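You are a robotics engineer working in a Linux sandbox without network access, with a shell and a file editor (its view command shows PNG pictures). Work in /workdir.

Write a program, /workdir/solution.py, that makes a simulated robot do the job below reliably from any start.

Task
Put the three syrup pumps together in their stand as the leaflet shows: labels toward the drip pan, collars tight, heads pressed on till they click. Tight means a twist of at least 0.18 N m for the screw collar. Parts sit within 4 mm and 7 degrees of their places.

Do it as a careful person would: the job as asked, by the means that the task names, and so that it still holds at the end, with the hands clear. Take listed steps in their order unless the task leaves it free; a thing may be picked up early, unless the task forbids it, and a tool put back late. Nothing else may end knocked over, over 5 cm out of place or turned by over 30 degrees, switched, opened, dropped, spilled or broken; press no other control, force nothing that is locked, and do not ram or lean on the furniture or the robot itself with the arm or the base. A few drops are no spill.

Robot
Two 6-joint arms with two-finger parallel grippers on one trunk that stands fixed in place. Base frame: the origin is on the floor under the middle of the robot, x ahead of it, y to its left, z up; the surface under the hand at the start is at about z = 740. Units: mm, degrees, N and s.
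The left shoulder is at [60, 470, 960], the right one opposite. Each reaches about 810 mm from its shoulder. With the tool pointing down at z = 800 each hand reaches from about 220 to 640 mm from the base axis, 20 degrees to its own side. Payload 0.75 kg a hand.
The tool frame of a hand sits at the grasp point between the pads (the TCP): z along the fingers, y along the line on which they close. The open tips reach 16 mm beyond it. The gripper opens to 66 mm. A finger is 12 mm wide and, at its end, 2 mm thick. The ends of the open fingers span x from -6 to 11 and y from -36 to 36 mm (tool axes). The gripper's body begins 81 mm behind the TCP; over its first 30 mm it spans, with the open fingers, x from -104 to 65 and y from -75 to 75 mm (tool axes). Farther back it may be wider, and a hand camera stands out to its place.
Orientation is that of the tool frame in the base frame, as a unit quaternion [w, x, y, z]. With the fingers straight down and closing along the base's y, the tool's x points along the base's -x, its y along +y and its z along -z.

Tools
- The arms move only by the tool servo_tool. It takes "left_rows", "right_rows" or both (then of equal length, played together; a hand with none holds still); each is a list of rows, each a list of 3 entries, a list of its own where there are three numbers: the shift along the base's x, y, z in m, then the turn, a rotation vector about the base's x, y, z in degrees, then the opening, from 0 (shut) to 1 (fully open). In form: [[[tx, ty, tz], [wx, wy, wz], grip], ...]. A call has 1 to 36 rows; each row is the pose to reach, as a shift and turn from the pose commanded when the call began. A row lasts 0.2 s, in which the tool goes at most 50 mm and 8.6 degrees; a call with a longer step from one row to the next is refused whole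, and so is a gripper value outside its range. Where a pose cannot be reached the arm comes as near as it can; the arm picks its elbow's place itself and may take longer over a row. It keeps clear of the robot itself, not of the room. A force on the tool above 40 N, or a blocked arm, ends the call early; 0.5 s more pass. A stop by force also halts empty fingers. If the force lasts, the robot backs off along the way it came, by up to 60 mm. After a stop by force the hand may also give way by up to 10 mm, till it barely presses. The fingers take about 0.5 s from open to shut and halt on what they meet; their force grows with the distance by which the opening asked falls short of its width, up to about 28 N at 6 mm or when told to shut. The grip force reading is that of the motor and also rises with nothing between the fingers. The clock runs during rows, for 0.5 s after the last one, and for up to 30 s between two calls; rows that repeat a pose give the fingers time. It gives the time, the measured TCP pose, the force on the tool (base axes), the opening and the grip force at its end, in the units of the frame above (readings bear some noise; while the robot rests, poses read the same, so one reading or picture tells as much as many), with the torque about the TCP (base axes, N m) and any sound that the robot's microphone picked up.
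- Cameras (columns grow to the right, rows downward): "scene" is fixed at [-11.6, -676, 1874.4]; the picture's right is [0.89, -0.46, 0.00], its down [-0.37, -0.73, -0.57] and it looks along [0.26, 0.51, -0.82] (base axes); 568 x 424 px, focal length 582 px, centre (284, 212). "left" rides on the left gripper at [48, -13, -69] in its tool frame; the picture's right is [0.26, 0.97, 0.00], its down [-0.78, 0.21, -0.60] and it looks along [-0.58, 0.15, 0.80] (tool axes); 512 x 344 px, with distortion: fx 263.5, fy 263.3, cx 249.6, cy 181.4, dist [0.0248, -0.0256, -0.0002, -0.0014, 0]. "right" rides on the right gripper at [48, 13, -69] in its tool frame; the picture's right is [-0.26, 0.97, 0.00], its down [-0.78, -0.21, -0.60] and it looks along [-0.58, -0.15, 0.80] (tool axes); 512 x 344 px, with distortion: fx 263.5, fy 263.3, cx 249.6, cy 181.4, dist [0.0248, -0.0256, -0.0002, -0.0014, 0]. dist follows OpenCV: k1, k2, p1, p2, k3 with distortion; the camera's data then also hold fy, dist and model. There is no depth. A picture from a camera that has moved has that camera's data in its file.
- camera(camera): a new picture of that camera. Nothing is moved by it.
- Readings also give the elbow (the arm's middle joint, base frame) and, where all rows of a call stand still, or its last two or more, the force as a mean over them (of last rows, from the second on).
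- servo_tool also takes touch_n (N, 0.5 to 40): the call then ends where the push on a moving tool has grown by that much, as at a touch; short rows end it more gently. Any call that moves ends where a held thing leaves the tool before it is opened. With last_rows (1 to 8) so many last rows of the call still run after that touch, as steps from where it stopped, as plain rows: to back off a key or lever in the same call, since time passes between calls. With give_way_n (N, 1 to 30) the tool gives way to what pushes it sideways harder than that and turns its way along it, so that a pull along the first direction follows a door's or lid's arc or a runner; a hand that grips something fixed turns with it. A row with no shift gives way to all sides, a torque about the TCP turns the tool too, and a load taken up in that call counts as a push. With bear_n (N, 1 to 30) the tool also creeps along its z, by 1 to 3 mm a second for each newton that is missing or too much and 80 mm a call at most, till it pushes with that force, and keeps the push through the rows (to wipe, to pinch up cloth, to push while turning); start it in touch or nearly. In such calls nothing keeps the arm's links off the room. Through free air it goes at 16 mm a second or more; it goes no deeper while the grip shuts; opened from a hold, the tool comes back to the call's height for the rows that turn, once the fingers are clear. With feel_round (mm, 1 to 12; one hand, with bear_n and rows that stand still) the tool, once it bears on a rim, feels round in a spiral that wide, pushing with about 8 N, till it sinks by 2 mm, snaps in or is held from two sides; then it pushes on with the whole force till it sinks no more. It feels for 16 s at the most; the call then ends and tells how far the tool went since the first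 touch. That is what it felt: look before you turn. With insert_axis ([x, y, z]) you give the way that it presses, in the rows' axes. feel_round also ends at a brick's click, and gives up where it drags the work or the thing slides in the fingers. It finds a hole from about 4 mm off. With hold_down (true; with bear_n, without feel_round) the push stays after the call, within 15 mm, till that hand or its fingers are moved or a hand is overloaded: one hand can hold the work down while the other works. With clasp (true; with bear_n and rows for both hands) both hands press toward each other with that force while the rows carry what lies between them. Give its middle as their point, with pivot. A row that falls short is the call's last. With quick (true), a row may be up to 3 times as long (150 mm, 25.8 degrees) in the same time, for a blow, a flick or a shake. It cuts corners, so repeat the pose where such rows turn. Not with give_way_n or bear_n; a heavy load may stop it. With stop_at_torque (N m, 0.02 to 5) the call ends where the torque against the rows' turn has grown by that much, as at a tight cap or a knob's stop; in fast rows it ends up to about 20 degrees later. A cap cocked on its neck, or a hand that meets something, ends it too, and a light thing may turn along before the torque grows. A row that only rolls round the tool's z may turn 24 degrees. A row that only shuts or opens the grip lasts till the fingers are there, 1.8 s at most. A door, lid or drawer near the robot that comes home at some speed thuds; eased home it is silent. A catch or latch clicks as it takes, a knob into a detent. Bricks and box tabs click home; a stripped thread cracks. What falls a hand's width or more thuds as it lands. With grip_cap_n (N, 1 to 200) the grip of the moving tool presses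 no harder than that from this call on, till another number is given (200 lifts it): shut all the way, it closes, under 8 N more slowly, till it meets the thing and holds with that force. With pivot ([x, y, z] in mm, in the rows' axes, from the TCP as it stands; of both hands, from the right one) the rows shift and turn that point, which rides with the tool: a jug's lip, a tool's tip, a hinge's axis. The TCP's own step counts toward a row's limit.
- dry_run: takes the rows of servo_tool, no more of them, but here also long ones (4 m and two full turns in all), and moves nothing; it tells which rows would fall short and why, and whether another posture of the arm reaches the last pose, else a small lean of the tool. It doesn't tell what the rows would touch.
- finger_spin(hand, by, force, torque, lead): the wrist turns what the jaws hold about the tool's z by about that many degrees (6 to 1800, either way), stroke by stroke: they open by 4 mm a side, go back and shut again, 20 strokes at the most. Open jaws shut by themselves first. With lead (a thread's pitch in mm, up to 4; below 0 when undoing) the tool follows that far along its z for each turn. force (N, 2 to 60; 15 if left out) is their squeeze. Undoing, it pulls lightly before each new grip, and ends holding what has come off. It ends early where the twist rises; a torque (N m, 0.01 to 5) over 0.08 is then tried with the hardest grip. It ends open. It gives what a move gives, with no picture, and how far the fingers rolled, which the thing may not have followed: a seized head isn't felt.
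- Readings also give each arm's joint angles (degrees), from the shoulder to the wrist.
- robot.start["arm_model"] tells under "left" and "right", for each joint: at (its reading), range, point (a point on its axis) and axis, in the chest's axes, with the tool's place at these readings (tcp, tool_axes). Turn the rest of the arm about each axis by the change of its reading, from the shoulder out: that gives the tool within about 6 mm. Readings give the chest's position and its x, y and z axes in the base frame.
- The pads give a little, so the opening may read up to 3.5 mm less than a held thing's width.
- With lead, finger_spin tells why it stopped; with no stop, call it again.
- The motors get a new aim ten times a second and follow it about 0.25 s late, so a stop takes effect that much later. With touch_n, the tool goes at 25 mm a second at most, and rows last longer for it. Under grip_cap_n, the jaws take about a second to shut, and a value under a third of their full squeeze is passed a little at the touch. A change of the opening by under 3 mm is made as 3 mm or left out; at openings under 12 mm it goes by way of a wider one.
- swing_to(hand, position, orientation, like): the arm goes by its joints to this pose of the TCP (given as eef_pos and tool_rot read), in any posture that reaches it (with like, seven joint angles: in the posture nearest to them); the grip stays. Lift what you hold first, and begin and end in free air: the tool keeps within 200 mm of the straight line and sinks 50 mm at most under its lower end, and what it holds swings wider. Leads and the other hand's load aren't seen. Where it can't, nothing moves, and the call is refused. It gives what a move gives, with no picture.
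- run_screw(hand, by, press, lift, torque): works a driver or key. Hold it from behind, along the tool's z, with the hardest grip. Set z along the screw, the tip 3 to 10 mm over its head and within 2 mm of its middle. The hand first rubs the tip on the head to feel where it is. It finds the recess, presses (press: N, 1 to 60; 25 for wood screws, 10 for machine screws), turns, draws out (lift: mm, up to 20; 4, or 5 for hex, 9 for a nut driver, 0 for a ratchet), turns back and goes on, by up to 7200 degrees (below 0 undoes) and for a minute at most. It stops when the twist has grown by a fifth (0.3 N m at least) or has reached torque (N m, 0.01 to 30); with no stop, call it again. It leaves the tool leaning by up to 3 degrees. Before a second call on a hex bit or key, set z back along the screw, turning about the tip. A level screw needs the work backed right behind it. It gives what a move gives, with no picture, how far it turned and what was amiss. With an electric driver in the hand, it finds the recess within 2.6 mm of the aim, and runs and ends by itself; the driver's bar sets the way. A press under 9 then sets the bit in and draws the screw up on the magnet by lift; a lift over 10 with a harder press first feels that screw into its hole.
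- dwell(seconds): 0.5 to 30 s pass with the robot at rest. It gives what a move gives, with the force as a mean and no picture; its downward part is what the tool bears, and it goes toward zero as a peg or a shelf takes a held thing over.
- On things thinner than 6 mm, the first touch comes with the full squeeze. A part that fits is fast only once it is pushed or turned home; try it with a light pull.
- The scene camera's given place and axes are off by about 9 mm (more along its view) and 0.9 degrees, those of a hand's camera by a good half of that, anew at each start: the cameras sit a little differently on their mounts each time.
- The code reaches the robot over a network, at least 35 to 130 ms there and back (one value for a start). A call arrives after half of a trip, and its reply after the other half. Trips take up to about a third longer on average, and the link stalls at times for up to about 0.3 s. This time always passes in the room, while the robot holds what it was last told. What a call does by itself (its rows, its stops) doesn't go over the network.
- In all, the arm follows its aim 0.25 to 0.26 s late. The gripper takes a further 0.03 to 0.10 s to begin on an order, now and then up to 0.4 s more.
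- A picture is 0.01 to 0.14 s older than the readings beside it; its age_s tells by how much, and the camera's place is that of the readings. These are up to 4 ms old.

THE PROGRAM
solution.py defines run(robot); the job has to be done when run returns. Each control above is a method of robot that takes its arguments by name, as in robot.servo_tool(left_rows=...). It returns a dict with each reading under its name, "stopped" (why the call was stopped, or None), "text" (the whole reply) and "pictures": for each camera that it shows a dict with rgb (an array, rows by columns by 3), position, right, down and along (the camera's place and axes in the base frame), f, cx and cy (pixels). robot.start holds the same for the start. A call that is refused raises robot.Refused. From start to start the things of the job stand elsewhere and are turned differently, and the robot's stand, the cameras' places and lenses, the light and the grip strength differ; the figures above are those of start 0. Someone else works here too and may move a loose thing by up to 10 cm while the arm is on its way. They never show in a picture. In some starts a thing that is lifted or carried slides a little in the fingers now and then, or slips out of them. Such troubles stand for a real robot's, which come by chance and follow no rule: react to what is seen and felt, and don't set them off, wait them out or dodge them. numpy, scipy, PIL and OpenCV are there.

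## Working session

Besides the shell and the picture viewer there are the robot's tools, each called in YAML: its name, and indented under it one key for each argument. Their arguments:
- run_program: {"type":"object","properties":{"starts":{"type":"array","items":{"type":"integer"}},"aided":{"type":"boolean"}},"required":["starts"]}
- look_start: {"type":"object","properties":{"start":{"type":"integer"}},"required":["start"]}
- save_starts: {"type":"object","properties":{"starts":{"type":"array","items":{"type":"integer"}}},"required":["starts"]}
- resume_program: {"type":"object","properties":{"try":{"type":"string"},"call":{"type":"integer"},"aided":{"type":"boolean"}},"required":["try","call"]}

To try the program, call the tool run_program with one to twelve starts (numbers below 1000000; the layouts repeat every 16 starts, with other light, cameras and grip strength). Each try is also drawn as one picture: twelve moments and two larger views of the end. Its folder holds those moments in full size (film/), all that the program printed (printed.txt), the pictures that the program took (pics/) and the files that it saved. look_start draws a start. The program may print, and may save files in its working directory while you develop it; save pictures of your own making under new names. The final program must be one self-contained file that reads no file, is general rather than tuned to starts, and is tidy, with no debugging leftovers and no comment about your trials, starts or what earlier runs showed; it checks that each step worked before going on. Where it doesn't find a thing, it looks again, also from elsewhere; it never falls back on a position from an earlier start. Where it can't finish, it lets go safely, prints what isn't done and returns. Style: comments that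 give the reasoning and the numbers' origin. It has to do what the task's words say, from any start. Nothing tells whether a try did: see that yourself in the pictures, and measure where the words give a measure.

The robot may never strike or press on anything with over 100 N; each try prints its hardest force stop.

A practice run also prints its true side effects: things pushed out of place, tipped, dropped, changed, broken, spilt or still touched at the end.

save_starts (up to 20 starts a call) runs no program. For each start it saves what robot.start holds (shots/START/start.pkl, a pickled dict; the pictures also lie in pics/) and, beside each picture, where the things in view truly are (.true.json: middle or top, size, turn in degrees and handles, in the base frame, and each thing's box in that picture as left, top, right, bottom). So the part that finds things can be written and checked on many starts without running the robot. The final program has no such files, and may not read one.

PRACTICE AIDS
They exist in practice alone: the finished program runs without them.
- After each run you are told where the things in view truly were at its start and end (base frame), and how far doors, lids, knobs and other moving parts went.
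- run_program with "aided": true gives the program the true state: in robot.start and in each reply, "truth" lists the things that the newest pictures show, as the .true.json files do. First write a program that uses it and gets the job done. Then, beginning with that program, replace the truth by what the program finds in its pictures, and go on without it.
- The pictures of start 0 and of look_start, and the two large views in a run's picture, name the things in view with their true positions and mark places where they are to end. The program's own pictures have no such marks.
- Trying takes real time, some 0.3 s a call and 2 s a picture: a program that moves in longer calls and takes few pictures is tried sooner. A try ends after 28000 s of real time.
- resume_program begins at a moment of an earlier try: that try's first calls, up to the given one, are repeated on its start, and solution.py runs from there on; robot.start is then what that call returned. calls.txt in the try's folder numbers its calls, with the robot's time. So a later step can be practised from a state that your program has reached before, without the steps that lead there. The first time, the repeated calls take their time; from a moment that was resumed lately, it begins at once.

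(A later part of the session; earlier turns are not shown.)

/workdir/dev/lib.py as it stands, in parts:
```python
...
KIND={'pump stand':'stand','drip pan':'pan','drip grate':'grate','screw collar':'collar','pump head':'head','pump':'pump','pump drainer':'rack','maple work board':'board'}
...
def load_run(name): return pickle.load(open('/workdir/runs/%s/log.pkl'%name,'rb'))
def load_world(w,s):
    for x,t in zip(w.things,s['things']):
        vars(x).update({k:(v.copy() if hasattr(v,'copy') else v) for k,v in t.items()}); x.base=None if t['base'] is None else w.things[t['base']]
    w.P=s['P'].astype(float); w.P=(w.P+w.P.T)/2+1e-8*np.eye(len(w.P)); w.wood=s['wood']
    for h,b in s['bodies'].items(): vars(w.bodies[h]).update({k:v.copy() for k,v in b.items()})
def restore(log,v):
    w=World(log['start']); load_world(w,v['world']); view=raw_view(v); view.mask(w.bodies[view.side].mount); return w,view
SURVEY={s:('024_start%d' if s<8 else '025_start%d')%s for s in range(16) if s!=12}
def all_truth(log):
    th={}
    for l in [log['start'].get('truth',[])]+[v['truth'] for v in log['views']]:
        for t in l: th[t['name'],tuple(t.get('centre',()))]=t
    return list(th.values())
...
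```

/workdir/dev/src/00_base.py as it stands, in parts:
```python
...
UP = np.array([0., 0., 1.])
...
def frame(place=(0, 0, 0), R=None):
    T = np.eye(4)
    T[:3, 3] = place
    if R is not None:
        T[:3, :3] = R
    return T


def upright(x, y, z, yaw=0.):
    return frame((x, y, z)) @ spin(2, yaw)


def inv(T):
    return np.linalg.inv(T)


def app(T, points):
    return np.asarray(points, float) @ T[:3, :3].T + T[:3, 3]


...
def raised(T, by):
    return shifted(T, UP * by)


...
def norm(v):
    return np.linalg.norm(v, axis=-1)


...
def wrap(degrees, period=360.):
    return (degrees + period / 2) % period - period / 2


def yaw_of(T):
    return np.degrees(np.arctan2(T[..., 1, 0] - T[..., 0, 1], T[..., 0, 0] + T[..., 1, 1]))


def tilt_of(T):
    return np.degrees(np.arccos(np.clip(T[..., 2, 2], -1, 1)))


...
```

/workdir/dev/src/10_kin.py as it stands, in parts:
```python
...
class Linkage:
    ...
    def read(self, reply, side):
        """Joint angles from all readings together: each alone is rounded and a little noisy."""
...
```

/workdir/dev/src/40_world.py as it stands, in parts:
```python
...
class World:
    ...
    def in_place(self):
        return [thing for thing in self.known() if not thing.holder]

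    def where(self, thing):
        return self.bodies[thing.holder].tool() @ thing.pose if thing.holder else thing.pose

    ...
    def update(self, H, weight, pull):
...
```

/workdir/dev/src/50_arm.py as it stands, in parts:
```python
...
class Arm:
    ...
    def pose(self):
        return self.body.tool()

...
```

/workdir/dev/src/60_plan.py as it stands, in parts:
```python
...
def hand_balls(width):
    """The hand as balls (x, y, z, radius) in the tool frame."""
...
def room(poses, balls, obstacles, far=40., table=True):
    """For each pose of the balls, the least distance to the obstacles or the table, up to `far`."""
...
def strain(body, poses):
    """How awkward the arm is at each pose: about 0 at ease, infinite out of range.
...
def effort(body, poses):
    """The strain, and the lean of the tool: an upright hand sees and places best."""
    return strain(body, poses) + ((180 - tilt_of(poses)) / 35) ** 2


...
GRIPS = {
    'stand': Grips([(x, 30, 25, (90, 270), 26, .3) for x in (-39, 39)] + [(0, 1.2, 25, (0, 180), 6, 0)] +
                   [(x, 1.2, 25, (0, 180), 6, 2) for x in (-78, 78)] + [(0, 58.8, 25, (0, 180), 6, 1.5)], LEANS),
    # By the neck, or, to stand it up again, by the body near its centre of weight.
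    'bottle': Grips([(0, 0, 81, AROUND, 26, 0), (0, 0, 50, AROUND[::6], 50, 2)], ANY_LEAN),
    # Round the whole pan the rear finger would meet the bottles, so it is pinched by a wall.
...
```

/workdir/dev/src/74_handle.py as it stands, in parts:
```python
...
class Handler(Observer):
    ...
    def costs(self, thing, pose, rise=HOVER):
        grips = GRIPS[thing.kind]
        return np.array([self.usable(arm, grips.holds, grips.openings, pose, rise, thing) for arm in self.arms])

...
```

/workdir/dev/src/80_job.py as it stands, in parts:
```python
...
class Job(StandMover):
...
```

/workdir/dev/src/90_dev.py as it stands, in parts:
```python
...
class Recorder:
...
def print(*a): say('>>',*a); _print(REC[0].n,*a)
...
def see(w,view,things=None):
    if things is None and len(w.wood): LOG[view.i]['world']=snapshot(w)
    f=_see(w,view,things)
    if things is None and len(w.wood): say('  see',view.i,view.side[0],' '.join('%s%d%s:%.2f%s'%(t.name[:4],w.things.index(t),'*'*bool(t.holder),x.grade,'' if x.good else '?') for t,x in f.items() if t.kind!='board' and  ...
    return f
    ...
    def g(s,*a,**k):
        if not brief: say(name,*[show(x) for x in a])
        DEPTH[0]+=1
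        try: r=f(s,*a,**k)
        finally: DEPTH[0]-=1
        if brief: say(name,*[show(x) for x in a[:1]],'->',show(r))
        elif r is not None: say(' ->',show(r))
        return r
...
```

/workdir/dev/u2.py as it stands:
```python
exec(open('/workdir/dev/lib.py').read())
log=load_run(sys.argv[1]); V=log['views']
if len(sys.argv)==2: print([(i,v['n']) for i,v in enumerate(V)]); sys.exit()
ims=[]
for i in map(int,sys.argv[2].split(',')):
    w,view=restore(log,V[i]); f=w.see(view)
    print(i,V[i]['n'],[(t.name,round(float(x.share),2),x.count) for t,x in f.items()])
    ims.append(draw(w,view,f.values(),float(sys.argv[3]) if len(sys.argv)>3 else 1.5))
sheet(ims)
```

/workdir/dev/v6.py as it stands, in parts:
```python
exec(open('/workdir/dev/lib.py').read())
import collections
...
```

View /workdir/dev/v.png

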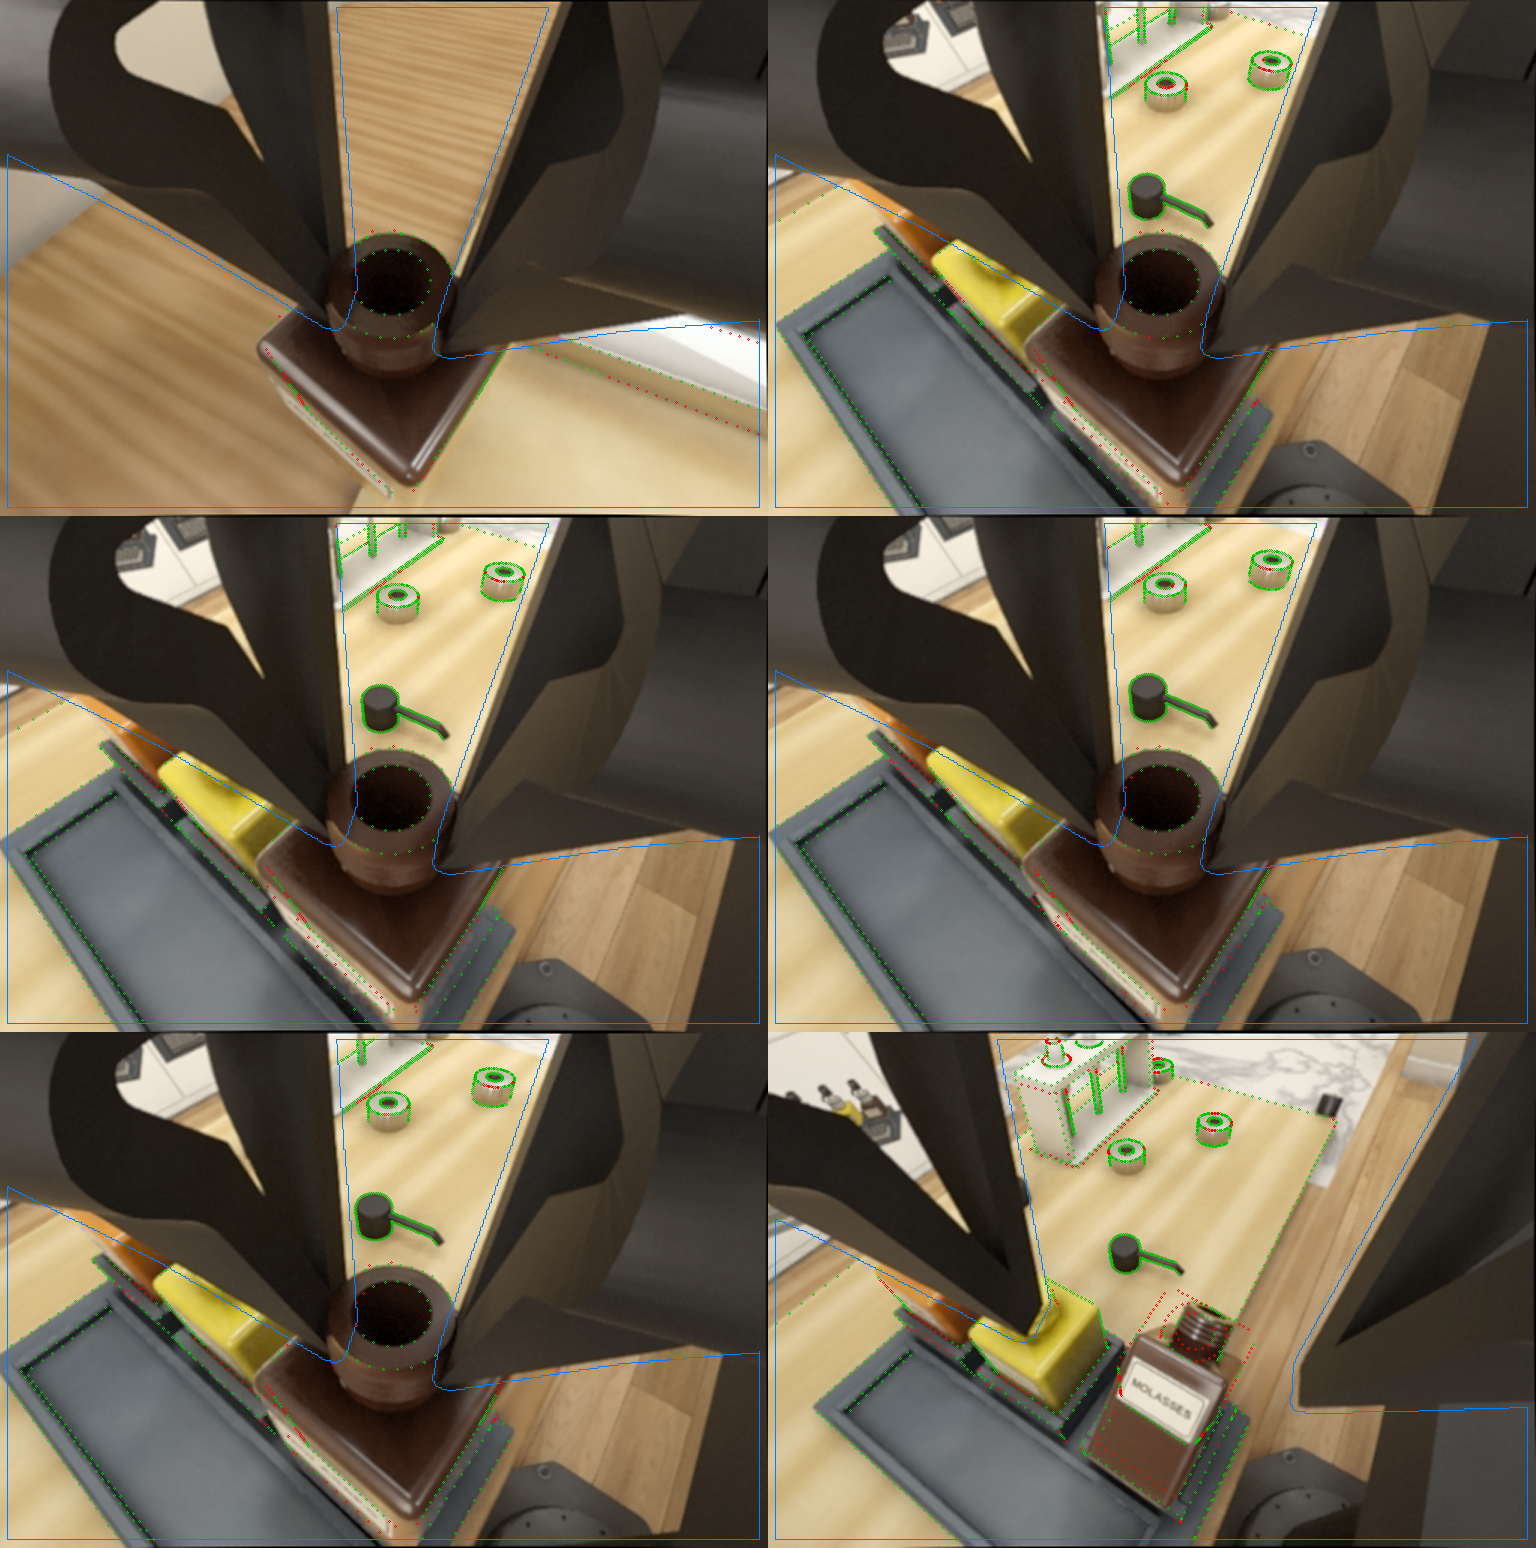

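```bash
cd /workdir/dev; python - <<'E'
exec(open('lib.py').read())
log=load_run('026_start0'); V=log['views']
for t in V[48]['truth']: print(t)
E
cut -c1-170 ../runs/026_start6/trace.txt | awk '$1>=190 && $1<=440' 
```

```text
{'name': 'pump stand', 'centre': [365.0, 104.0, 767.0], 'size': [240.0, 140.0, 34.0], 'yaw': 178.0, 'tilt': 0, 'foot_top_z': [750.0, 784.0]}
{'name': 'honey bottle', 'centre': [443.0, 70.0, 803.0], 'size': [50.0, 50.0, 90.0], 'yaw': 178.0, 'tilt': 0, 'foot_top_z': [758.0, 848.0]}
{'name': 'pump', 'centre': [520.0, -146.0, 812.0], 'size': [26.0, 26.0, 108.0], 'yaw': -90.0, 'tilt': 0, 'foot_top_z': [758.0, 866.0]}
{'name': 'mustard bottle', 'centre': [365.0, 73.0, 803.0], 'size': [50.0, 50.0, 90.0], 'yaw': 178.0, 'tilt': 0, 'foot_top_z': [758.0, 848.0]}
{'name': 'pump', 'centre': [520.0, -196.0, 812.0], 'size': [26.0, 26.0, 108.0], 'yaw': -90.0, 'tilt': 0, 'foot_top_z': [758.0, 866.0]}
{'name': 'molasses bottle', 'centre': [284.0, 80.0, 839.0], 'size': [50.0, 50.0, 90.0], 'yaw': 179.0, 'tilt': 3, 'foot_top_z': [792.0, 886.0]}
{'name': 'pump', 'centre': [520.0, -246.0, 812.0], 'size': [26.0, 26.0, 108.0], 'yaw': -90.0, 'tilt': 0, 'foot_top_z': [758.0, 866.0]}
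{'name': 'drip pan', 'centre': [427.0, 339.0, 760.0], 'size': [190.0, 48.0, 20.0], 'yaw': -90.0, 'tilt': 0, 'foot_top_z': [750.0, 770.0]}
{'name': 'drip grate', 'centre': [561.0, 383.0, 764.0], 'size': [180.0, 40.0, 28.0], 'yaw': -132.0, 'tilt': 0, 'foot_top_z': [750.0, 778.0]}
{'name': 'screw collar', 'centre': [449.0, -142.0, 759.0], 'size': [36.0, 36.0, 18.0], 'yaw': -172.0, 'tilt': 0, 'foot_top_z': [750.0, 768.0]}
{'name': 'pump head', 'centre': [361.0, -35.0, 761.0], 'size': [25.0, 65.0, 22.0], 'yaw': -84.0, 'tilt': 0, 'foot_top_z': [750.0, 772.0]}
{'name': 'screw collar', 'centre': [509.0, -312.0, 759.0], 'size': [36.0, 36.0, 18.0], 'yaw': -90.0, 'tilt': 0, 'foot_top_z': [750.0, 768.0]}
{'name': 'pump head', 'centre': [524.0, -58.0, 761.0], 'size': [25.0, 65.0, 22.0], 'yaw': 49.0, 'tilt': 0, 'foot_top_z': [750.0, 772.0]}
{'name': 'screw collar', 'centre': [393.0, -231.0, 759.0], 'size': [36.0, 36.0, 18.0], 'yaw': 144.0, 'tilt': 0, 'foot_top_z': [750.0, 768.0]}
{'name': 'pump head', 'centre': [298.0, -360.0, 752.0], 'size': [25.0, 65.0, 22.0], 'yaw': 2.0, 'tilt': 20, 'foot_top_z': [730.0, 773.0]}
{'name': 'maple work board', 'centre': [429.0, 69.0, 745.0], 'size': [800.0, 300.0, 10.0], 'yaw': -90.0, 'tilt': 0, 'foot_top_z': [740.0, 750.0]}
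 191  inspect mustard6
 193     see 67 l must6:1.06 coll12:0.37?
 195     see 68 l stan0:1.02 must6:0.98 mola7:0.52? head13:1.02 coll12:0.49?
 195   -> True
 195  inspect collar12
 198     see 69 r stan0:1.07 rack2:1.13 pump8:1.13 pump14:1.10 head13:1.02 coll9:1.10 coll12:0.63? coll15:0.82
 200     see 70 r rack2:1.21 pump11:1.19 pump14:1.02 head10:1.03 coll9:1.04 coll12:0.31?
 200   -> False
 200  >> the collar has been moved
 200  seek collar12
 214   discover [collar12] [6] [[ 258.29 -337.44] [612.03  16.3 ]] [740.00 750.00]
 214    find collar 1.09<438 -156 748 y79 t1> 0.94<417 -235 748 y12 t3> 0.69<281 -92 739 y108 t91> 0.69<437 -156 766 y-56 t171> 0.66<434 -297 759 y111 t68>
 214  find_label mustard6
 214  sits mustard6 [1.18 0.45 0.77 0.39] True [11.33 -8.98 -3.34  0.  ]
 214  -> mustard6
 214 fit [honey5] stand0 [<-78 30 8 y0 t0>]
 214  checkpoint
 214  find_label honey5
 214  plan honey5 -> [0.07 left 46 0]
 214  take left honey5 46
 214   reach_for left honey5 <2 1 89 y0 t180> 42.00
 217      see 77 l hone5:1.05
 219      see 78 l pan3:0.96 hone5:1.06
 222    settle <340 457 839 y93 t179> -> True
 226    see 79 l pan3:0.97 hone5*:0.92
 226  insert left stand0 <-78 30 8 y0 t0>
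 228     see 80 l stan0:0.95 hone5*:1.08
 230     see 81 l stan0:1.01 hone5*:1.06
 233   settle <370 123 875 y99 t178> -> True
 234   height honey5 -> 17.67
 236  let_go left stand0
 239  inspect honey5
 241     see 82 l hone5:1.04
 243     see 83 l stan0:0.89 hone5:1.12 must6:1.09
 243   -> True
 243  find_label honey5
 243  sits honey5 [0.44 0.48 0.35 1.56] True [ 9.33 -9.61  0.    0.  ]
 243  -> honey5
 243 fit [pan3] stand0 [<0 -36 8 y0 t0> <0 -36 8 y180 t0>]
 243  checkpoint
 243  plan pan3 -> [2.28 left 49 1]
 243  take left pan3 49
 243   reach_for left pan3 <-2 23 21 y0 t180> 18.00
 245      see 84 l pan3:1.11 grat4:1.11
 247      see 85 l pan3:0.98 grat4:1.13
 250    settle <398 395 769 y86 t179> -> True
 254    see 86 l pan3*:1.13 grat4:1.13
 254  insert left stand0 <0 -36 8 y180 t0>
 256     see 87 l stan0:0.93 pan3*:1.05
 258     see 88 l stan0:0.83 pan3*:1.16
 259   settle <282 43 784 y-114 t179> -> True
 260   height pan3 -> 2.45
 260  let_go left stand0
 263  inspect pan3
 265     see 89 l stan0:0.98 pan3:1.07 hone5:1.11 must6:1.14 mola7:1.09
 267     see 90 l stan0:0.93 pan3:0.83 hone5:1.06 must6:1.01 mola7:0.82
 267   -> True
 267  sits pan3 [1.94 2.64 2.8  0.2 ] False 
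 267  plan pan3 -> [2.82 left 49 1]
 267  take left pan3 49
 267   reach_for left pan3 <-2 23 21 y0 t180> 18.00
 269      see 91 l stan0:1.00 pan3:1.05 mola7:1.03
 271      see 92 l stan0:0.88 pan3:1.05
 273    settle <281 42 780 y47 t176> -> True
 277    see 93 l stan0:0.90 pan3*:1.16 must6:0.65?
 277  insert left stand0 <0 -36 8 y180 t0>
 279     see 94 l stan0:0.96 pan3*:1.14
 281     see 95 l stan0:0.99 pan3*:1.04
 284   settle <282 43 789 y137 t179> -> True
 285   height pan3 -> -0.77
 285  let_go left stand0
 288  inspect pan3
 290     see 96 l stan0:0.97 pan3:1.11 hone5:1.07 must6:1.15 mola7:1.10
 292     see 97 l stan0:0.95 pan3:0.99 must6:1.04 mola7:0.69 head13:1.03
 292   -> True
 292  sits pan3 [2.3  4.73 4.5  1.11] False 
 292  plan pan3 -> [3.91 left 49 1]
 292  take left pan3 49
 292   reach_for left pan3 <-2 23 21 y0 t180> 18.00
 294      see 98 l stan0:1.00 pan3:0.96 mola7:1.09
 296      see 99 l stan0:0.96 pan3:0.89
 302    settle <283 42 775 y-159 t175> -> False
 302  >> trying again: the fingers do not get round the pan
 302  withdraw
 305  inspect stand0
 307     see 100 l stan0:0.89 pan3:0.95 hone5:1.03 must6:1.06
 309     see 101 l hone5:1.05 must6:1.11 mola7:0.98
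 309   -> True
 309  sits pan3 [1.65 4.4  4.78 1.23] False 
 309  plan pan3 -> [3.82 left 49 1]
 309  take left pan3 49
 309   reach_for left pan3 <-2 23 21 y0 t180> 18.00
 312      see 102 l stan0:0.98 pan3:0.91 mola7:1.01
 314      see 103 l stan0:0.99 pan3:0.84
 320    settle <283 43 775 y-161 t175> -> False
 320  >> trying again: the fingers do not get round the pan
 320  withdraw
 323  inspect stand0
 325     see 104 l stan0:0.93 pan3:0.82 hone5:1.05 must6:1.08
 327     see 105 l hone5:1.01 must6:1.10 mola7:1.03
 327   -> True
 327  sits pan3 [1.53 4.37 4.78 1.03] False 
 327  plan pan3 -> [3.72 left 49 1]
 327  take left pan3 49
 327   reach_for left pan3 <-2 23 21 y0 t180> 18.00
 330      see 106 l stan0:1.01 pan3:0.97 mola7:1.09
 332      see 107 l stan0:0.90 pan3:0.99
 338    settle <283 43 775 y-160 t175> -> False
 342    see 108 l stan0:0.88 pan3*:1.14
 342  insert left stand0 <0 -36 8 y180 t0>
 344     see 109 l stan0:1.03 pan3*:1.13
 346     see 110 l stan0:1.03 pan3*:1.14
 350   settle <282 43 790 y-150 t174> -> True
 351   height pan3 -> 0.86
 351  let_go left stand0
 354  inspect pan3
 356     see 111 l stan0:0.99 pan3:1.17 hone5:1.07 must6:1.15 mola7:1.10
 359     see 112 l pan3:0.99 must6:1.13 mola7:1.06
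 359   -> True
 359  sits pan3 [1.64 1.95 0.9  0.33] True 
 359  -> pan3
 359 fit [grate4] pan3 [<0 0 1 y0 t0> <0 0 1 y180 t0>]
 359  checkpoint
 359  plan grate4 -> [0.76 left 21 0]
 359  take left grate4 21
 359   reach_for left grate4 <0 -2 30 y0 t180> 44.00
 361      see 113 l grat4:1.09
 363      see 114 l grat4:1.09
 365    settle <515 344 780 y28 t178> -> True
 369    see 115 l grat4*:1.10
 369  insert left pan3 <0 0 1 y0 t0>
 371     see 116 l stan0:0.98 pan3:1.00 grat4*:1.06 must6:0.96
 373     see 117 l stan0:1.01 pan3:1.04 grat4*:1.04 must6:0.84
 375   settle <305 43 811 y28 t177> -> True
 376   height grate4 -> 18.52
 377   settle <305 43 811 y28 t177> -> True
 378   height grate4 -> 17.03
 380     see 118 l stan0:1.01 pan3:1.15 grat4*:1.04 must6:1.02
 381   settle <306 44 811 y69 t177> -> True
 382   height grate4 -> 13.36
 384  let_go left pan3
 387  inspect grate4
 389     see 119 l pan3:1.17 grat4:1.05 hone5:1.10 must6:1.06 mola7:0.82 head13:1.02
 391     see 120 l stan0:0.99 pan3:1.04 grat4:1.05 hone5:1.09 must6:1.14
 391   -> True
 391  sits grate4 [1.88 2.   2.51 0.14] True 
 391  -> grate4
 391 fit [pump8 pump11 pump14] honey5 [12]
 391  checkpoint
 391  plan pump14 -> [6.62 right 510 6]
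 391  take right pump14 510
 391   reach_for right pump14 <-1 1 95 y-30 t144> 29.40
 394      see 121 r rack2:1.27 pump14:1.11 head10:0.86
 396      see 122 r rack2:1.02 pump11:1.19 pump14:1.31 head10:0.78
 399    settle <520 -141 853 y59 t143> -> True
 403    see 123 r pump14*:1.08
 403  insert right honey5 <0 0 14 y180 t0>
 405     see 124 r pump14*:1.11
 407     see 125 r pump14*:1.09
 409   settle <368 121 948 y64 t142> -> True
 410   height pump14 -> 63.83
 411   height pump14 -> 4.42
 413  let_go right honey5
 416  inspect pump14
 418     see 126 r pan3:1.17 grat4:1.09 pump14:1.22 hone5:1.05 must6:1.10
 421     see 127 l pan3:0.63? pump14:0.99
 421   -> True
 421  sits pump14 [1.4  0.83 0.65 0.  ] True 
 421  -> pump14
 421 fit [pump8 pump11] mustard6 [12]
 421  checkpoint
 421  plan pump11 -> [3.50 right 462 7]
 421  take right pump11 462
 421   reach_for right pump11 <0 0 95 y-60 t160> 29.40
 424      see 128 r rack2:1.19 pump8:1.19 pump11:1.18 head10:1.01
 426      see 129 r rack2:1.14 pump8:1.13 pump11:1.17 head10:1.00
 429    settle <522 -190 854 y28 t159> -> True
 431  >> trying again: the fingers did not close on the pump
 431  withdraw
 434  inspect stand0
 436     see 130 r pan3:1.15 grat4:1.01 pump14:1.16 must6:1.11 mola7:0.94 head13:1.02
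 438     see 131 r pan3:1.16 grat4:1.04 pump14:1.13 must6:1.11 mola7:0.99 head13:1.03
 438   -> True
 438  inspect pump8
 440     see 132 r rack2:1.13 pump8:0.91 pump11:0.62?
```

```bash
cd /workdir/dev; cat > cmp.py <<'E'
# cmp.py RUN from,to [kinds]: estimate after each view against truth, both relative to the stand
exec(open('/workdir/dev/lib.py').read())
log=load_run(sys.argv[1]); V=log['views']; a,b=map(int,sys.argv[2].split(',')); kinds=sys.argv[3].split(',')
st=None
for i,v in enumerate(V[:b+1]):
    st=next((t for t in v['truth'] if t['name']=='pump stand'),st)
    if i<a: continue
    w,view=restore(log,v); f=w.see(view); S=upright(*st['centre'][:2],750,st['yaw']); out=[]
    for t in w.things:
        if t in f and (t.name in kinds or t.kind in kinds):
            T=inv(w.things[0].pose)@w.where(t); c=app(T,t.shape.middle)
            c2=[(norm(app(inv(S),x['centre'])-c),x) for x in v['truth'] if (KIND.get(x['name'])==t.kind or t.name in x['name'])]
            if not c2: continue
            x=min(c2,key=lambda p:p[0])[1]; d=c-app(inv(S),x['centre'])
            out.append('%s%d%s g%.2f d%s yaw%+.0f tilt %.1f/%d %s'%(t.name,w.things.index(t),'*'*bool(t.holder),f[t].grade,np.round(d,1),wrap(yaw_of(T)-x['yaw']+st['yaw'],90),tilt_of(T),x['tilt'],np.round(np.degrees(T[:2,2]),1)))
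    print(i,v['n'],view.side[0],' | '.join(out))
E
python cmp.py 026_start0 28,52 bottle; python cmp.py 026_start6 84,120 pan,grate
```

```text
28 76 l honey5 g0.89 d[ 2.  -0.2  1.5] yaw+0 tilt 0.6/0 [-0.5 -0.4] | mustard6 g1.09 d[ 1.7 -0.4  1.3] yaw+1 tilt 0.1/0 [ 0.  -0.1]
29 78 l honey5 g1.03 d[ 1.5 -0.3  0.9] yaw+0 tilt 0.4/0 [-0.4  0. ] | mustard6 g1.08 d[ 1.6 -0.4  1.3] yaw+1 tilt 0.1/0 [-0.  -0.1]
30 80 l honey5 g1.05 d[ 1.4 -0.4  0.7] yaw+0 tilt 0.4/0 [-0.4  0. ] | mustard6 g1.10 d[ 1.5 -0.5  1.2] yaw+1 tilt 0.1/0 [-0.1 -0.1]
31 86 l honey5* g1.01 d[ 1.4 -0.3  0.6] yaw-1 tilt 1.9/2 [-1.9 -0. ] | mustard6 g1.13 d[ 1.5 -0.5  1.2] yaw+1 tilt 0.2/0 [-0.1 -0.1]
32 88 l honey5* g1.14 d[-0.7 -1.2  0.7] yaw-1 tilt 2.5/3 [ 2.5 -0.4]
33 90 l honey5* g1.13 d[-0.  -0.8  0.6] yaw+0 tilt 0.7/1 [ 0.2 -0.6]
34 103 l honey5 g1.09 d[ 0.4 -1.2  0.7] yaw+1 tilt 0.5/0 [-0.5  0.2]
35 105 l honey5 g1.03 d[ 0.6 -1.2  1.3] yaw+0 tilt 0.3/0 [-0.2  0.2]
36 108 l mustard6 g0.96 d[1.5 0.3 1.1] yaw+1 tilt 0.7/0 [-0.3 -0.6] | molasses7 g0.81 d[ 2.9 -2.  -2.2] yaw+1 tilt 0.8/0 [0.4 0.7]
37 110 l mustard6 g0.97 d[1.5 0.5 1.1] yaw+1 tilt 0.7/0 [-0.4 -0.6] | molasses7 g0.92 d[ 2.7 -1.9 -2.3] yaw+1 tilt 0.8/0 [0.4 0.7]
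38 116 l mustard6* g0.90 d[0.7 0.4 1.6] yaw+0 tilt 0.6/1 [-0.6  0. ] | molasses7 g0.80 d[ 2.7 -1.9 -2.3] yaw+1 tilt 0.9/0 [0.5 0.7]
39 119 l honey5 g1.09 d[ 0.7 -1.   1. ] yaw+0 tilt 0.3/0 [-0.2  0.2] | mustard6* g1.14 d[ 0.3 -0.   1.3] yaw+0 tilt 3.5/3 [-3.5 -0.2]
40 121 l honey5 g1.05 d[ 0.7 -0.9  1. ] yaw+1 tilt 0.3/0 [-0.2  0.3] | mustard6* g1.13 d[ 0.  -0.5  2. ] yaw-1 tilt 1.0/1 [-0.8 -0.6]
41 134 l honey5 g1.07 d[ 0.7 -0.9  0.9] yaw+1 tilt 0.3/0 [-0.2  0.3] | mustard6 g1.08 d[ 0.7 -0.4  1.1] yaw+0 tilt 0.2/0 [-0.2  0.1]
42 136 l honey5 g0.90 d[ 0.7 -0.9  0.9] yaw+1 tilt 0.3/0 [-0.2  0.2] | mustard6 g1.11 d[ 0.7 -0.5  1.4] yaw-0 tilt 0.2/0 [-0.1 -0.1]
43 138 l molasses7 g0.89 d[ 2.8 -1.3 -1.1] yaw+1 tilt 0.7/0 [0.3 0.6]
44 140 l molasses7 g0.84 d[ 2.3 -3.6 -1.5] yaw+2 tilt 2.4/0 [0.9 2.3]
45 142 l molasses7 g0.87 d[ 2.3 -3.8 -1.3] yaw+2 tilt 2.7/0 [0.8 2.6]
46 148 l molasses7* g0.89 d[-0.2 -3.2 -2. ] yaw-2 tilt 2.0/3 [0.2 2. ]
47 150 l mustard6 g0.82 d[ 0.6 -0.6  1.2] yaw+0 tilt 0.1/0 [-0.1  0.1] | molasses7* g0.89 d[-2.7  3.4 -1.8] yaw-1 tilt 0.5/4 [-0.5  0.1]
48 152 l mustard6 g0.92 d[ 0.6 -0.6  1.2] yaw+0 tilt 0.1/0 [-0.1  0.1] | molasses7* g0.94 d[-2.4  4.4 -1.7] yaw-1 tilt 0.3/3 [-0.1 -0.3]
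49 159 l mustard6 g1.06 d[ 0.6 -0.6  1.2] yaw+0 tilt 0.1/0 [-0.   0.1] | molasses7* g0.95 d[-1.9  4.9 -2. ] yaw+1 tilt 0.8/5 [-0.5  0.6]
50 170 l mustard6 g1.17 d[ 0.6 -0.6  1.2] yaw+0 tilt 0.1/0 [-0.   0.1] | molasses7* g0.88 d[-1.6  4.3 -2. ] yaw+0 tilt 0.9/5 [-0.5  0.8]
51 180 l honey5 g0.60 d[ 0.7 -0.9  0.8] yaw+1 tilt 0.3/0 [-0.2  0.3] | mustard6 g1.05 d[ 0.6 -0.7  1.2] yaw+0 tilt 0.1/0 [-0.   0.1] | molasses7 g0.62 d[-4.2  1.2 15.2] yaw-0 tilt 3.6/48 [ 1.8 -3.2]
52 182 l honey5 g0.91 d[ 0.7 -0.8  0.8] yaw+1 tilt 0.3/0 [-0.2  0.2] | mustard6 g1.04 d[ 0.5 -0.6  1.2] yaw+0 tilt 0.1/0 [0.  0.1] | molasses7 g0.55 d[-4.2  1.2 15.2] yaw-0 tilt 3.6/48 [ 1.8 -3.2]
84 245 l pan3 g1.11 d[ 0.3  1.6 -1.5] yaw-1 tilt 0.5/0 [0.2 0.5] | grate4 g1.11 d[ 0.6  1.3 -0.4] yaw-0 tilt 0.7/0 [-0.  -0.7]
85 247 l pan3 g0.98 d[ 0.3  1.4 -1.7] yaw-1 tilt 0.6/0 [-0.   0.6] | grate4 g1.13 d[ 0.6  1.3 -0.4] yaw-0 tilt 0.7/0 [-0.  -0.7]
86 254 l pan3* g1.13 d[ 0.5  1.4 -1.4] yaw-0 tilt 1.8/1 [0.8 1.6] | grate4 g1.13 d[ 0.6  1.4 -0.4] yaw-0 tilt 0.6/0 [-0.  -0.6]
87 256 l pan3* g1.05 d[-0.2  0.1 -0.6] yaw-0 tilt 1.3/2 [-0.9 -1. ]
88 258 l pan3* g1.16 d[-0.3 -0.1  0.9] yaw+1 tilt 0.2/1 [-0.2  0. ]
89 265 l pan3 g1.07 d[ 0.9  0.  -1.1] yaw-0 tilt 0.8/7 [-0.7 -0.4]
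90 267 l pan3 g0.83 d[-0.2  0.2 -0.6] yaw-0 tilt 2.8/7 [-1.2 -2.5] | grate4 g0.99 d[ 0.5  0.8 -0.3] yaw-0 tilt 0.6/0 [-0.  -0.6]
91 269 l pan3 g1.05 d[-0.8 -0.  -0.6] yaw-0 tilt 3.3/7 [-1.1 -3.1]
92 271 l pan3 g1.05 d[-1.  -0.2 -0.7] yaw-0 tilt 3.3/7 [-1.3 -3.1]
93 277 l pan3* g1.16 d[-0.9 -0.4  0.1] yaw-0 tilt 3.5/3 [-0.4 -3.5]
94 279 l pan3* g1.14 d[-0.6 -0.4 -0.3] yaw-0 tilt 0.2/1 [0.2 0. ]
95 281 l pan3* g1.04 d[-0.5 -0.5 -0.5] yaw-0 tilt 0.3/1 [0.1 0.2]
96 290 l pan3 g1.11 d[-0.7  1.9 -3.1] yaw-1 tilt 3.9/0 [-3.1  2.5]
97 292 l pan3 g0.99 d[-0.  2. -5.] yaw-1 tilt 4.5/0 [-3.9  2.3] | grate4 g1.01 d[ 0.6  1.3 -0.4] yaw-0 tilt 0.6/0 [-0.  -0.6]
98 294 l pan3 g0.96 d[-0.2  2.  -4.9] yaw-1 tilt 4.6/0 [-3.9  2.6]
99 296 l pan3 g0.88 d[-0.2  1.9 -4.8] yaw-1 tilt 4.8/0 [-3.9  2.8]
100 307 l pan3 g0.95 d[-0.8  1.9 -4.6] yaw-1 tilt 4.8/0 [-4.   2.6]
101 309 l pan3 g0.54 d[-0.8  1.9 -4.6] yaw-1 tilt 4.8/0 [-4.   2.6]
102 312 l pan3 g0.91 d[-0.7  1.9 -4.7] yaw-1 tilt 4.8/0 [-4.   2.7]
103 314 l pan3 g0.84 d[-0.8  1.8 -4.6] yaw-1 tilt 4.8/0 [-3.9  2.8]
104 325 l pan3 g0.82 d[-0.8  1.7 -4.6] yaw-1 tilt 4.8/0 [-3.9  2.8]
105 327 l pan3 g0.58 d[-0.8  1.7 -4.6] yaw-1 tilt 4.8/0 [-3.9  2.8]
106 330 l pan3 g0.97 d[-1.2  1.8 -4.6] yaw-1 tilt 4.7/0 [-3.7  2.8]
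107 332 l pan3 g0.99 d[-1.2  1.8 -4.7] yaw-1 tilt 4.5/0 [-3.7  2.6]
108 342 l pan3* g1.14 d[-1.2  0.8 -2. ] yaw-1 tilt 0.6/3 [-0.2  0.6]
109 344 l pan3* g1.13 d[-0.4  0.4 -1.6] yaw+0 tilt 1.9/3 [ 1.9 -0.1]
110 346 l pan3* g1.14 d[-0.9  0.4 -1.5] yaw+0 tilt 0.5/3 [0.5 0.2]
111 356 l pan3 g1.17 d[ 0.4 -0.3  3.3] yaw-0 tilt 0.5/0 [-0.  -0.5]
112 359 l pan3 g0.99 d[ 1.5 -0.3  1.8] yaw-0 tilt 0.9/0 [-0.3  0.8] | grate4 g1.02 d[ 1.5  2.3 -0.4] yaw-0 tilt 0.6/0 [-0.  -0.6]
113 361 l grate4 g1.09 d[1.6 1.8 0.3] yaw-0 tilt 0.9/0 [ 0.2 -0.9]
114 363 l grate4 g1.09 d[1.8 1.8 0.3] yaw-0 tilt 1.1/0 [ 0.2 -1.1]
115 369 l grate4* g1.10 d[0.5 1.4 1. ] yaw-0 tilt 0.8/0 [-0.3 -0.7]
116 371 l pan3 g1.00 d[ 1.5 -0.   0.9] yaw-0 tilt 0.3/0 [-0.3  0.1] | grate4* g1.06 d[-0.6 -0.3  0.7] yaw-0 tilt 0.8/0 [-0.6 -0.6]
117 373 l pan3 g1.04 d[ 1.4 -0.1  1. ] yaw-0 tilt 0.3/0 [-0.2  0.2] | grate4* g1.04 d[-0.3  0.1  0.9] yaw-0 tilt 1.9/1 [-0.1  1.9]
118 380 l pan3 g1.15 d[ 1.4 -0.1  1. ] yaw-0 tilt 0.3/0 [-0.2  0.2] | grate4* g1.04 d[-0.8  0.2  0.3] yaw-1 tilt 0.8/0 [-0.8  0. ]
119 389 l pan3 g1.17 d[-0.3  1.1  1. ] yaw-0 tilt 0.3/0 [-0.3  0.2] | grate4 g1.05 d[ 0.7 -0.   0.7] yaw+0 tilt 1.2/0 [ 0.3 -1.1]
120 391 l pan3 g1.04 d[-0.4  1.3  0.9] yaw+0 tilt 0.3/0 [-0.2  0.2] | grate4 g1.05 d[ 0.6  0.2 -0. ] yaw+0 tilt 2.3/0 [ 0.6 -2.2]
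```

```bash
cd /workdir/dev; python u2.py 026_start6 88,89,90,96,97,101 1.5 >/dev/null
```

```text
(no output)
```

View /workdir/dev/v.png

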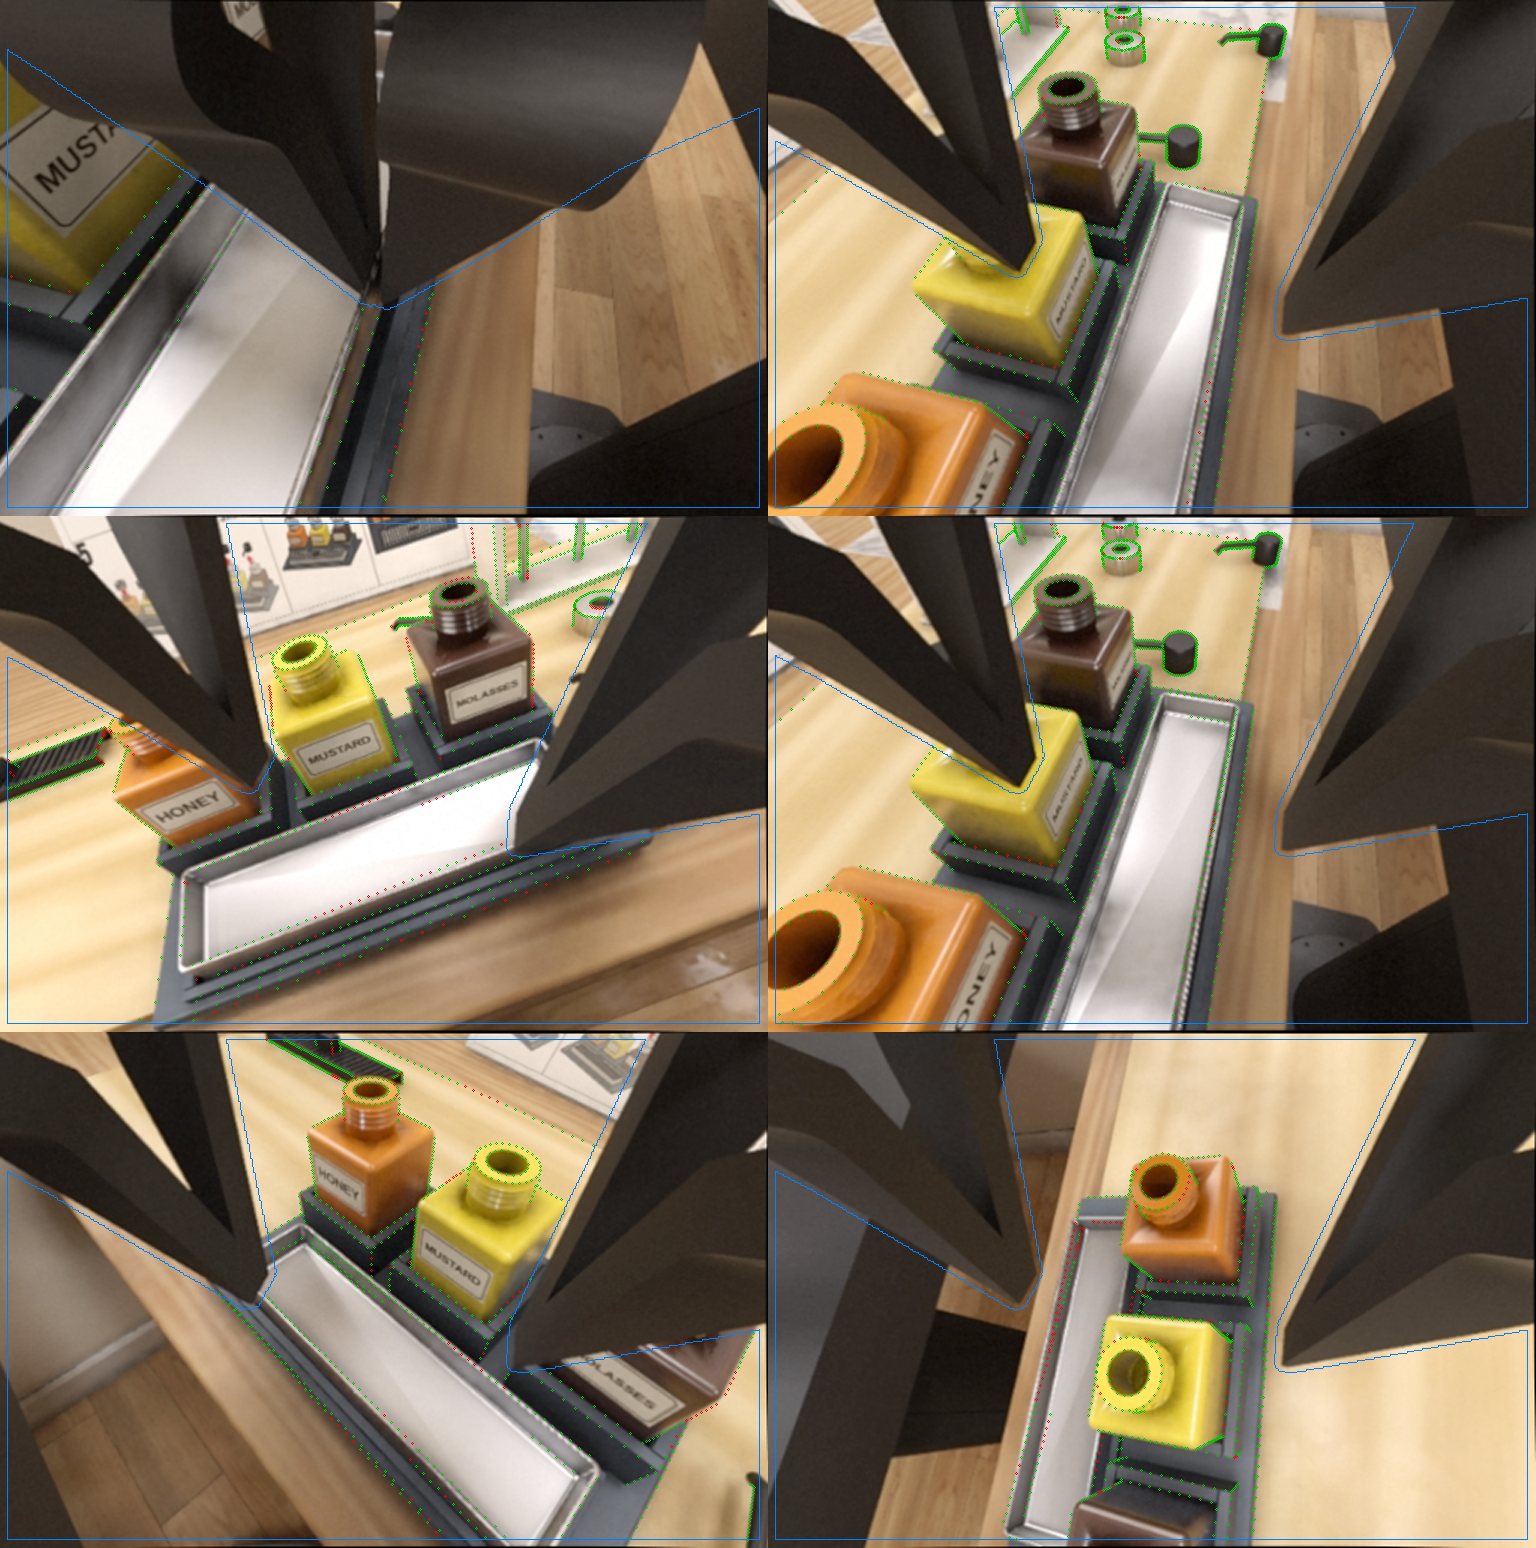

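```bash
cd /workdir/dev; cut -c1-150 ../runs/026_start6/trace.txt | awk '$1>=440 && $1<=812' | grep -v ' see ' | head -150; python - <<'E'
exec(open('lib.py').read())
log=load_run('026_start6')
for s in log['sent']:
    if 428<=s[0]<=433: print(s[0],s[4])
print('not flat on the board:')
for s in SURVEY:
    log=load_run(SURVEY[s])
    for t in all_truth(log):
        if (KIND.get(t['name']) or 'bottle' in t['name']) and t['name'] not in('pump','maple work board') and (t['foot_top_z'][0]!=750 or t['tilt']): print(s,t['name'],t['centre'],t['tilt'],t['foot_top_z'])
E
```

```text
 442   -> True
 442  plan pump11 -> [3.72 right 462 7]
 442  take right pump11 462
 442   reach_for right pump11 <0 0 95 y-60 t160> 29.40
 448    settle <523 -190 853 y29 t159> -> True
 452  insert right mustard6 <0 0 14 y-149 t0>
 457   settle <370 46 949 y61 t158> -> True
 458   height pump11 -> 64.24
 459   height pump11 -> 5.16
 461  let_go right mustard6
 464  inspect pump11
 468   -> True
 468  sits pump11 [0.64 0.3  1.06 0.  ] True 
 468  -> pump11
 468 fit [pump8] molasses7 [12]
 468  checkpoint
 468  plan pump8 -> [2.21 right 461 7]
 468  take right pump8 461
 468   reach_for right pump8 <0 -1 95 y-59 t169> 29.40
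 475    settle <523 -239 854 y28 t169> -> True
 479  insert right molasses7 <0 0 14 y-149 t0>
 484   settle <372 -30 947 y67 t168> -> True
 485   height pump8 -> 65.08
 486   height pump8 -> 2.69
 488  let_go right molasses7
 491  inspect pump8
 495   -> True
 495  sits pump8 [1.84 0.29 0.84 0.  ] True 
 495  -> pump8
 495 fit [collar9 collar12 collar15] honey5 [12]
 495  checkpoint
 495  plan collar12 -> [6.26 right 418 8]
 495  take right collar12 418
 495   reach_for right collar12 <0 2 19 y-90 t144> 52.00
 502    settle <435 -155 769 y-13 t144> -> True
 506  insert right honey5 <0 0 83 y-120 t0>
 512   settle <367 121 870 y61 t144> -> True
 513   height collar12 -> -0.05
 513  let_go right honey5
 516  inspect collar12
 520   -> True
 520  sits collar12 [0.12 0.78 1.15 0.  ] True 
 520  -> collar12
 520 checkpoint
 520 tighten collar12 honey5
 520  reach_for left collar12 <0 0 15 y114 t179> 50 0.80
 529   settle <368 124 856 y127 t179> -> True
 601  >> twist 0.08 [0.02 0.21 0.31]
 603  inspect collar12
 607   -> True
 607  sits collar12 [0.33 0.01 0.74 0.  ] True 
 607  -> True
 607 fit [collar9 collar15] mustard6 [12]
 607  checkpoint
 607  plan collar9 -> [2.62 right 485 6]
 607  take right collar9 485
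 607   reach_for right collar9 <0 0 19 y-45 t160> 52.00
 614    settle <417 -236 769 y89 t160> -> True
 618  insert right mustard6 <0 0 83 y180 t0>
 624   settle <370 46 872 y48 t162> -> True
 625   height collar9 -> -0.03
 625  let_go right mustard6
 628  inspect collar9
 632   -> True
 632  sits collar9 [0.52 0.59 1.16 0.  ] True 
 632  -> collar9
 632 checkpoint
 632 tighten collar9 mustard6
 632  reach_for left collar9 <0 0 15 y99 t179> 50 0.80
 642   settle <370 46 856 y164 t179> -> True
 705  >> twist 0.06 [0.03 0.18 0.28]
 707  inspect collar9
 711   -> True
 711  sits collar9 [1.15 0.13 1.07 0.  ] True 
 711  -> True
 711 fit [collar15] molasses7 [12]
 711  checkpoint
 711  plan collar15 -> [1.18 right 460 7]
 711  take right collar15 460
 711   reach_for right collar15 <1 -2 19 y0 t180> 52.00
 719    settle <442 -295 768 y139 t179> -> True
 723  insert right molasses7 <0 0 83 y-149 t0>
 729   settle <371 -29 868 y-21 t178> -> True
 730   height collar15 -> 1.72
 730  let_go right molasses7
 733  inspect collar15
 737   -> True
 737  sits collar15 [0.98 0.35 1.98 0.  ] True 
 737  -> collar15
 737 checkpoint
 737 tighten collar15 molasses7
 737  reach_for right collar15 <0 0 15 y-73 t179> 50 0.80
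 746   settle <371 -31 856 y170 t179> -> True
 803  >> twist 0.1 [0.15 0.22 0.25]
 805  inspect collar15
 809   -> True
 809  sits collar15 [0.19 0.19 0.73 0.  ] True 
 809  -> True
 809 fit [head10 head13 head16] pump14 [<0 0 98 y0 t0>]
 809  checkpoint
 809  plan head10 -> [inf left 0 0]
 809  >> trying again: the head is out of reach
 809  withdraw
 812  inspect stand0
428 29.0
429 29.0
430 29.0
431 23.7
432 65.9
433 37.8
not flat on the board:
0 pump head [298.0, -360.0, 752.0] 20 [730.0, 773.0]
1 pump head [505.0, -383.0, 752.0] 1 [740.0, 763.0]
2 pump head [418.0, -286.0, 752.0] 1 [740.0, 763.0]
3 pump head [304.0, -383.0, 764.0] 26 [739.0, 789.0]
4 pump head [489.0, -373.0, 751.0] 0 [740.0, 762.0]
8 pump head [369.0, -391.0, 752.0] 1 [740.0, 763.0]
13 pump head [527.0, -260.0, 751.0] 0 [740.0, 762.0]
14 pump head [295.0, -303.0, 749.0] 90 [730.0, 767.0]
15 pump head [622.0, -277.0, 751.0] 0 [740.0, 762.0]
```

```bash
cd /workdir/dev; cat >> lib.py <<'E'
class FakeRobot:
    def __init__(s,start): s.start=start
def job_at(run,n):
    log=load_run(run); s=log['cp'][n]; H=Job(FakeRobot(log['start'])); load_world(H.world,s)
    for arm,a in zip(H.arms,s['arms']): vars(arm).update(a); arm.held=None if a['held'] is None else H.world.things[a['held']]
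    return H
E
python - <<'E'
exec(open('/workdir/dev/lib.py').read())
H=job_at('026_start6',809); w=H.world
for t in w.things: print(t.name,t.lost,t.pose[:3,3],round(yaw_of(t.pose)),round(tilt_of(t.pose),1),t.base and t.base.name)
h=w.things[10]; print(H.costs(h,h.pose).min(1), H.costs(h,w.things[14].pose@frame(UP*98),30).min(1))
E
```

```text
stand False [340.81  46.17 750.06] -89 0.0 None
board False [430.36  74.99 749.8 ] 0 0.1 None
rack False [ 522.63 -190.61  750.66] 90 0.3 None
pan False [304.83  45.14 759.31] 91 0.5 stand
grate False [304.11  43.3  761.86] 91 0.4 pan
honey False [369.87 124.32 758.35] -89 0.1 stand
mustard False [371.31  47.23 758.51] -90 0.3 stand
molasses False [371.45 -31.93 758.18] -90 0.2 stand
pump False [372.18 -32.53 772.17] -89 0.1 molasses
collar False [370.74  46.56 835.1 ] -90 0.1 mustard
head False [490.58 -57.92 750.46] 144 0.7 None
pump False [371.7   47.17 772.14] -90 0.3 mustard
collar False [370.19 124.08 834.88] -89 0.2 honey
head False [ 331.5  -109.19  750.21] 99 0.5 None
pump False [369.73 124.13 772.  ] -89 0.0 honey
collar False [371.61 -31.99 835.04] -90 0.2 molasses
head False [ 284.58 -283.75  749.77] 112 1.7 None
[inf inf] [0.03 1.58]
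```

```bash
cd /workdir/dev; python - <<'E'
exec(open('/workdir/dev/lib.py').read())
H=job_at('026_start6',809); w=H.world
h=w.things[10]; g=GRIPS['head']; arm=H.arms[1]; tools=h.pose@g.holds
e=effort(arm.body,tools); s=strain(arm.body,raised(tools,45))
for i in np.argsort(e)[:12]:
    print(i,round(e[i],2),round(s[i],2),round(tilt_of(tools[i])),[(t.name,round(float(room(tools[i,None],hand_balls(40),[(t.shape,t.pose)],15)[0]),1)) for t in w.in_place() if t is not h and room(tools[i,None],hand_balls(40),[(t.shape,t.pose)],15)[0]<10])
E
```

```text
232 0.31 0.0 161 [('board', 5.4), ('rack', -3.3)]
209 0.32 0.0 160 [('board', 5.4), ('rack', -0.2), ('molasses', 3.8), ('pump', 8.7), ('collar', 4.3)]
208 0.34 0.32 170 [('board', 5.9), ('rack', -0.3), ('molasses', 8.9), ('pump', 7.8), ('collar', 2.9)]
255 0.34 0.03 161 [('board', 5.5), ('rack', -5.2)]
231 0.35 0.34 171 [('board', 6.0), ('rack', -3.2)]
186 0.35 0.03 160 [('board', 5.4), ('rack', -0.3), ('molasses', -7.9), ('pump', -6.6), ('collar', -12.8)]
185 0.37 0.36 170 [('board', 5.9), ('rack', 0.7), ('molasses', 3.2), ('pump', 2.0), ('collar', -3.1)]
278 0.4 0.09 161 [('board', 5.6), ('rack', -8.0)]
254 0.41 0.4 171 [('board', 6.0), ('rack', -2.1)]
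163 0.41 0.08 160 [('board', 5.3), ('rack', 2.5), ('molasses', -5.1), ('pump', -3.7), ('collar', -10.0)]
162 0.46 0.45 170 [('board', 5.9), ('rack', 0.5), ('collar', 5.3)]
301 0.52 0.22 161 [('board', 5.6), ('rack', -22.1)]
```

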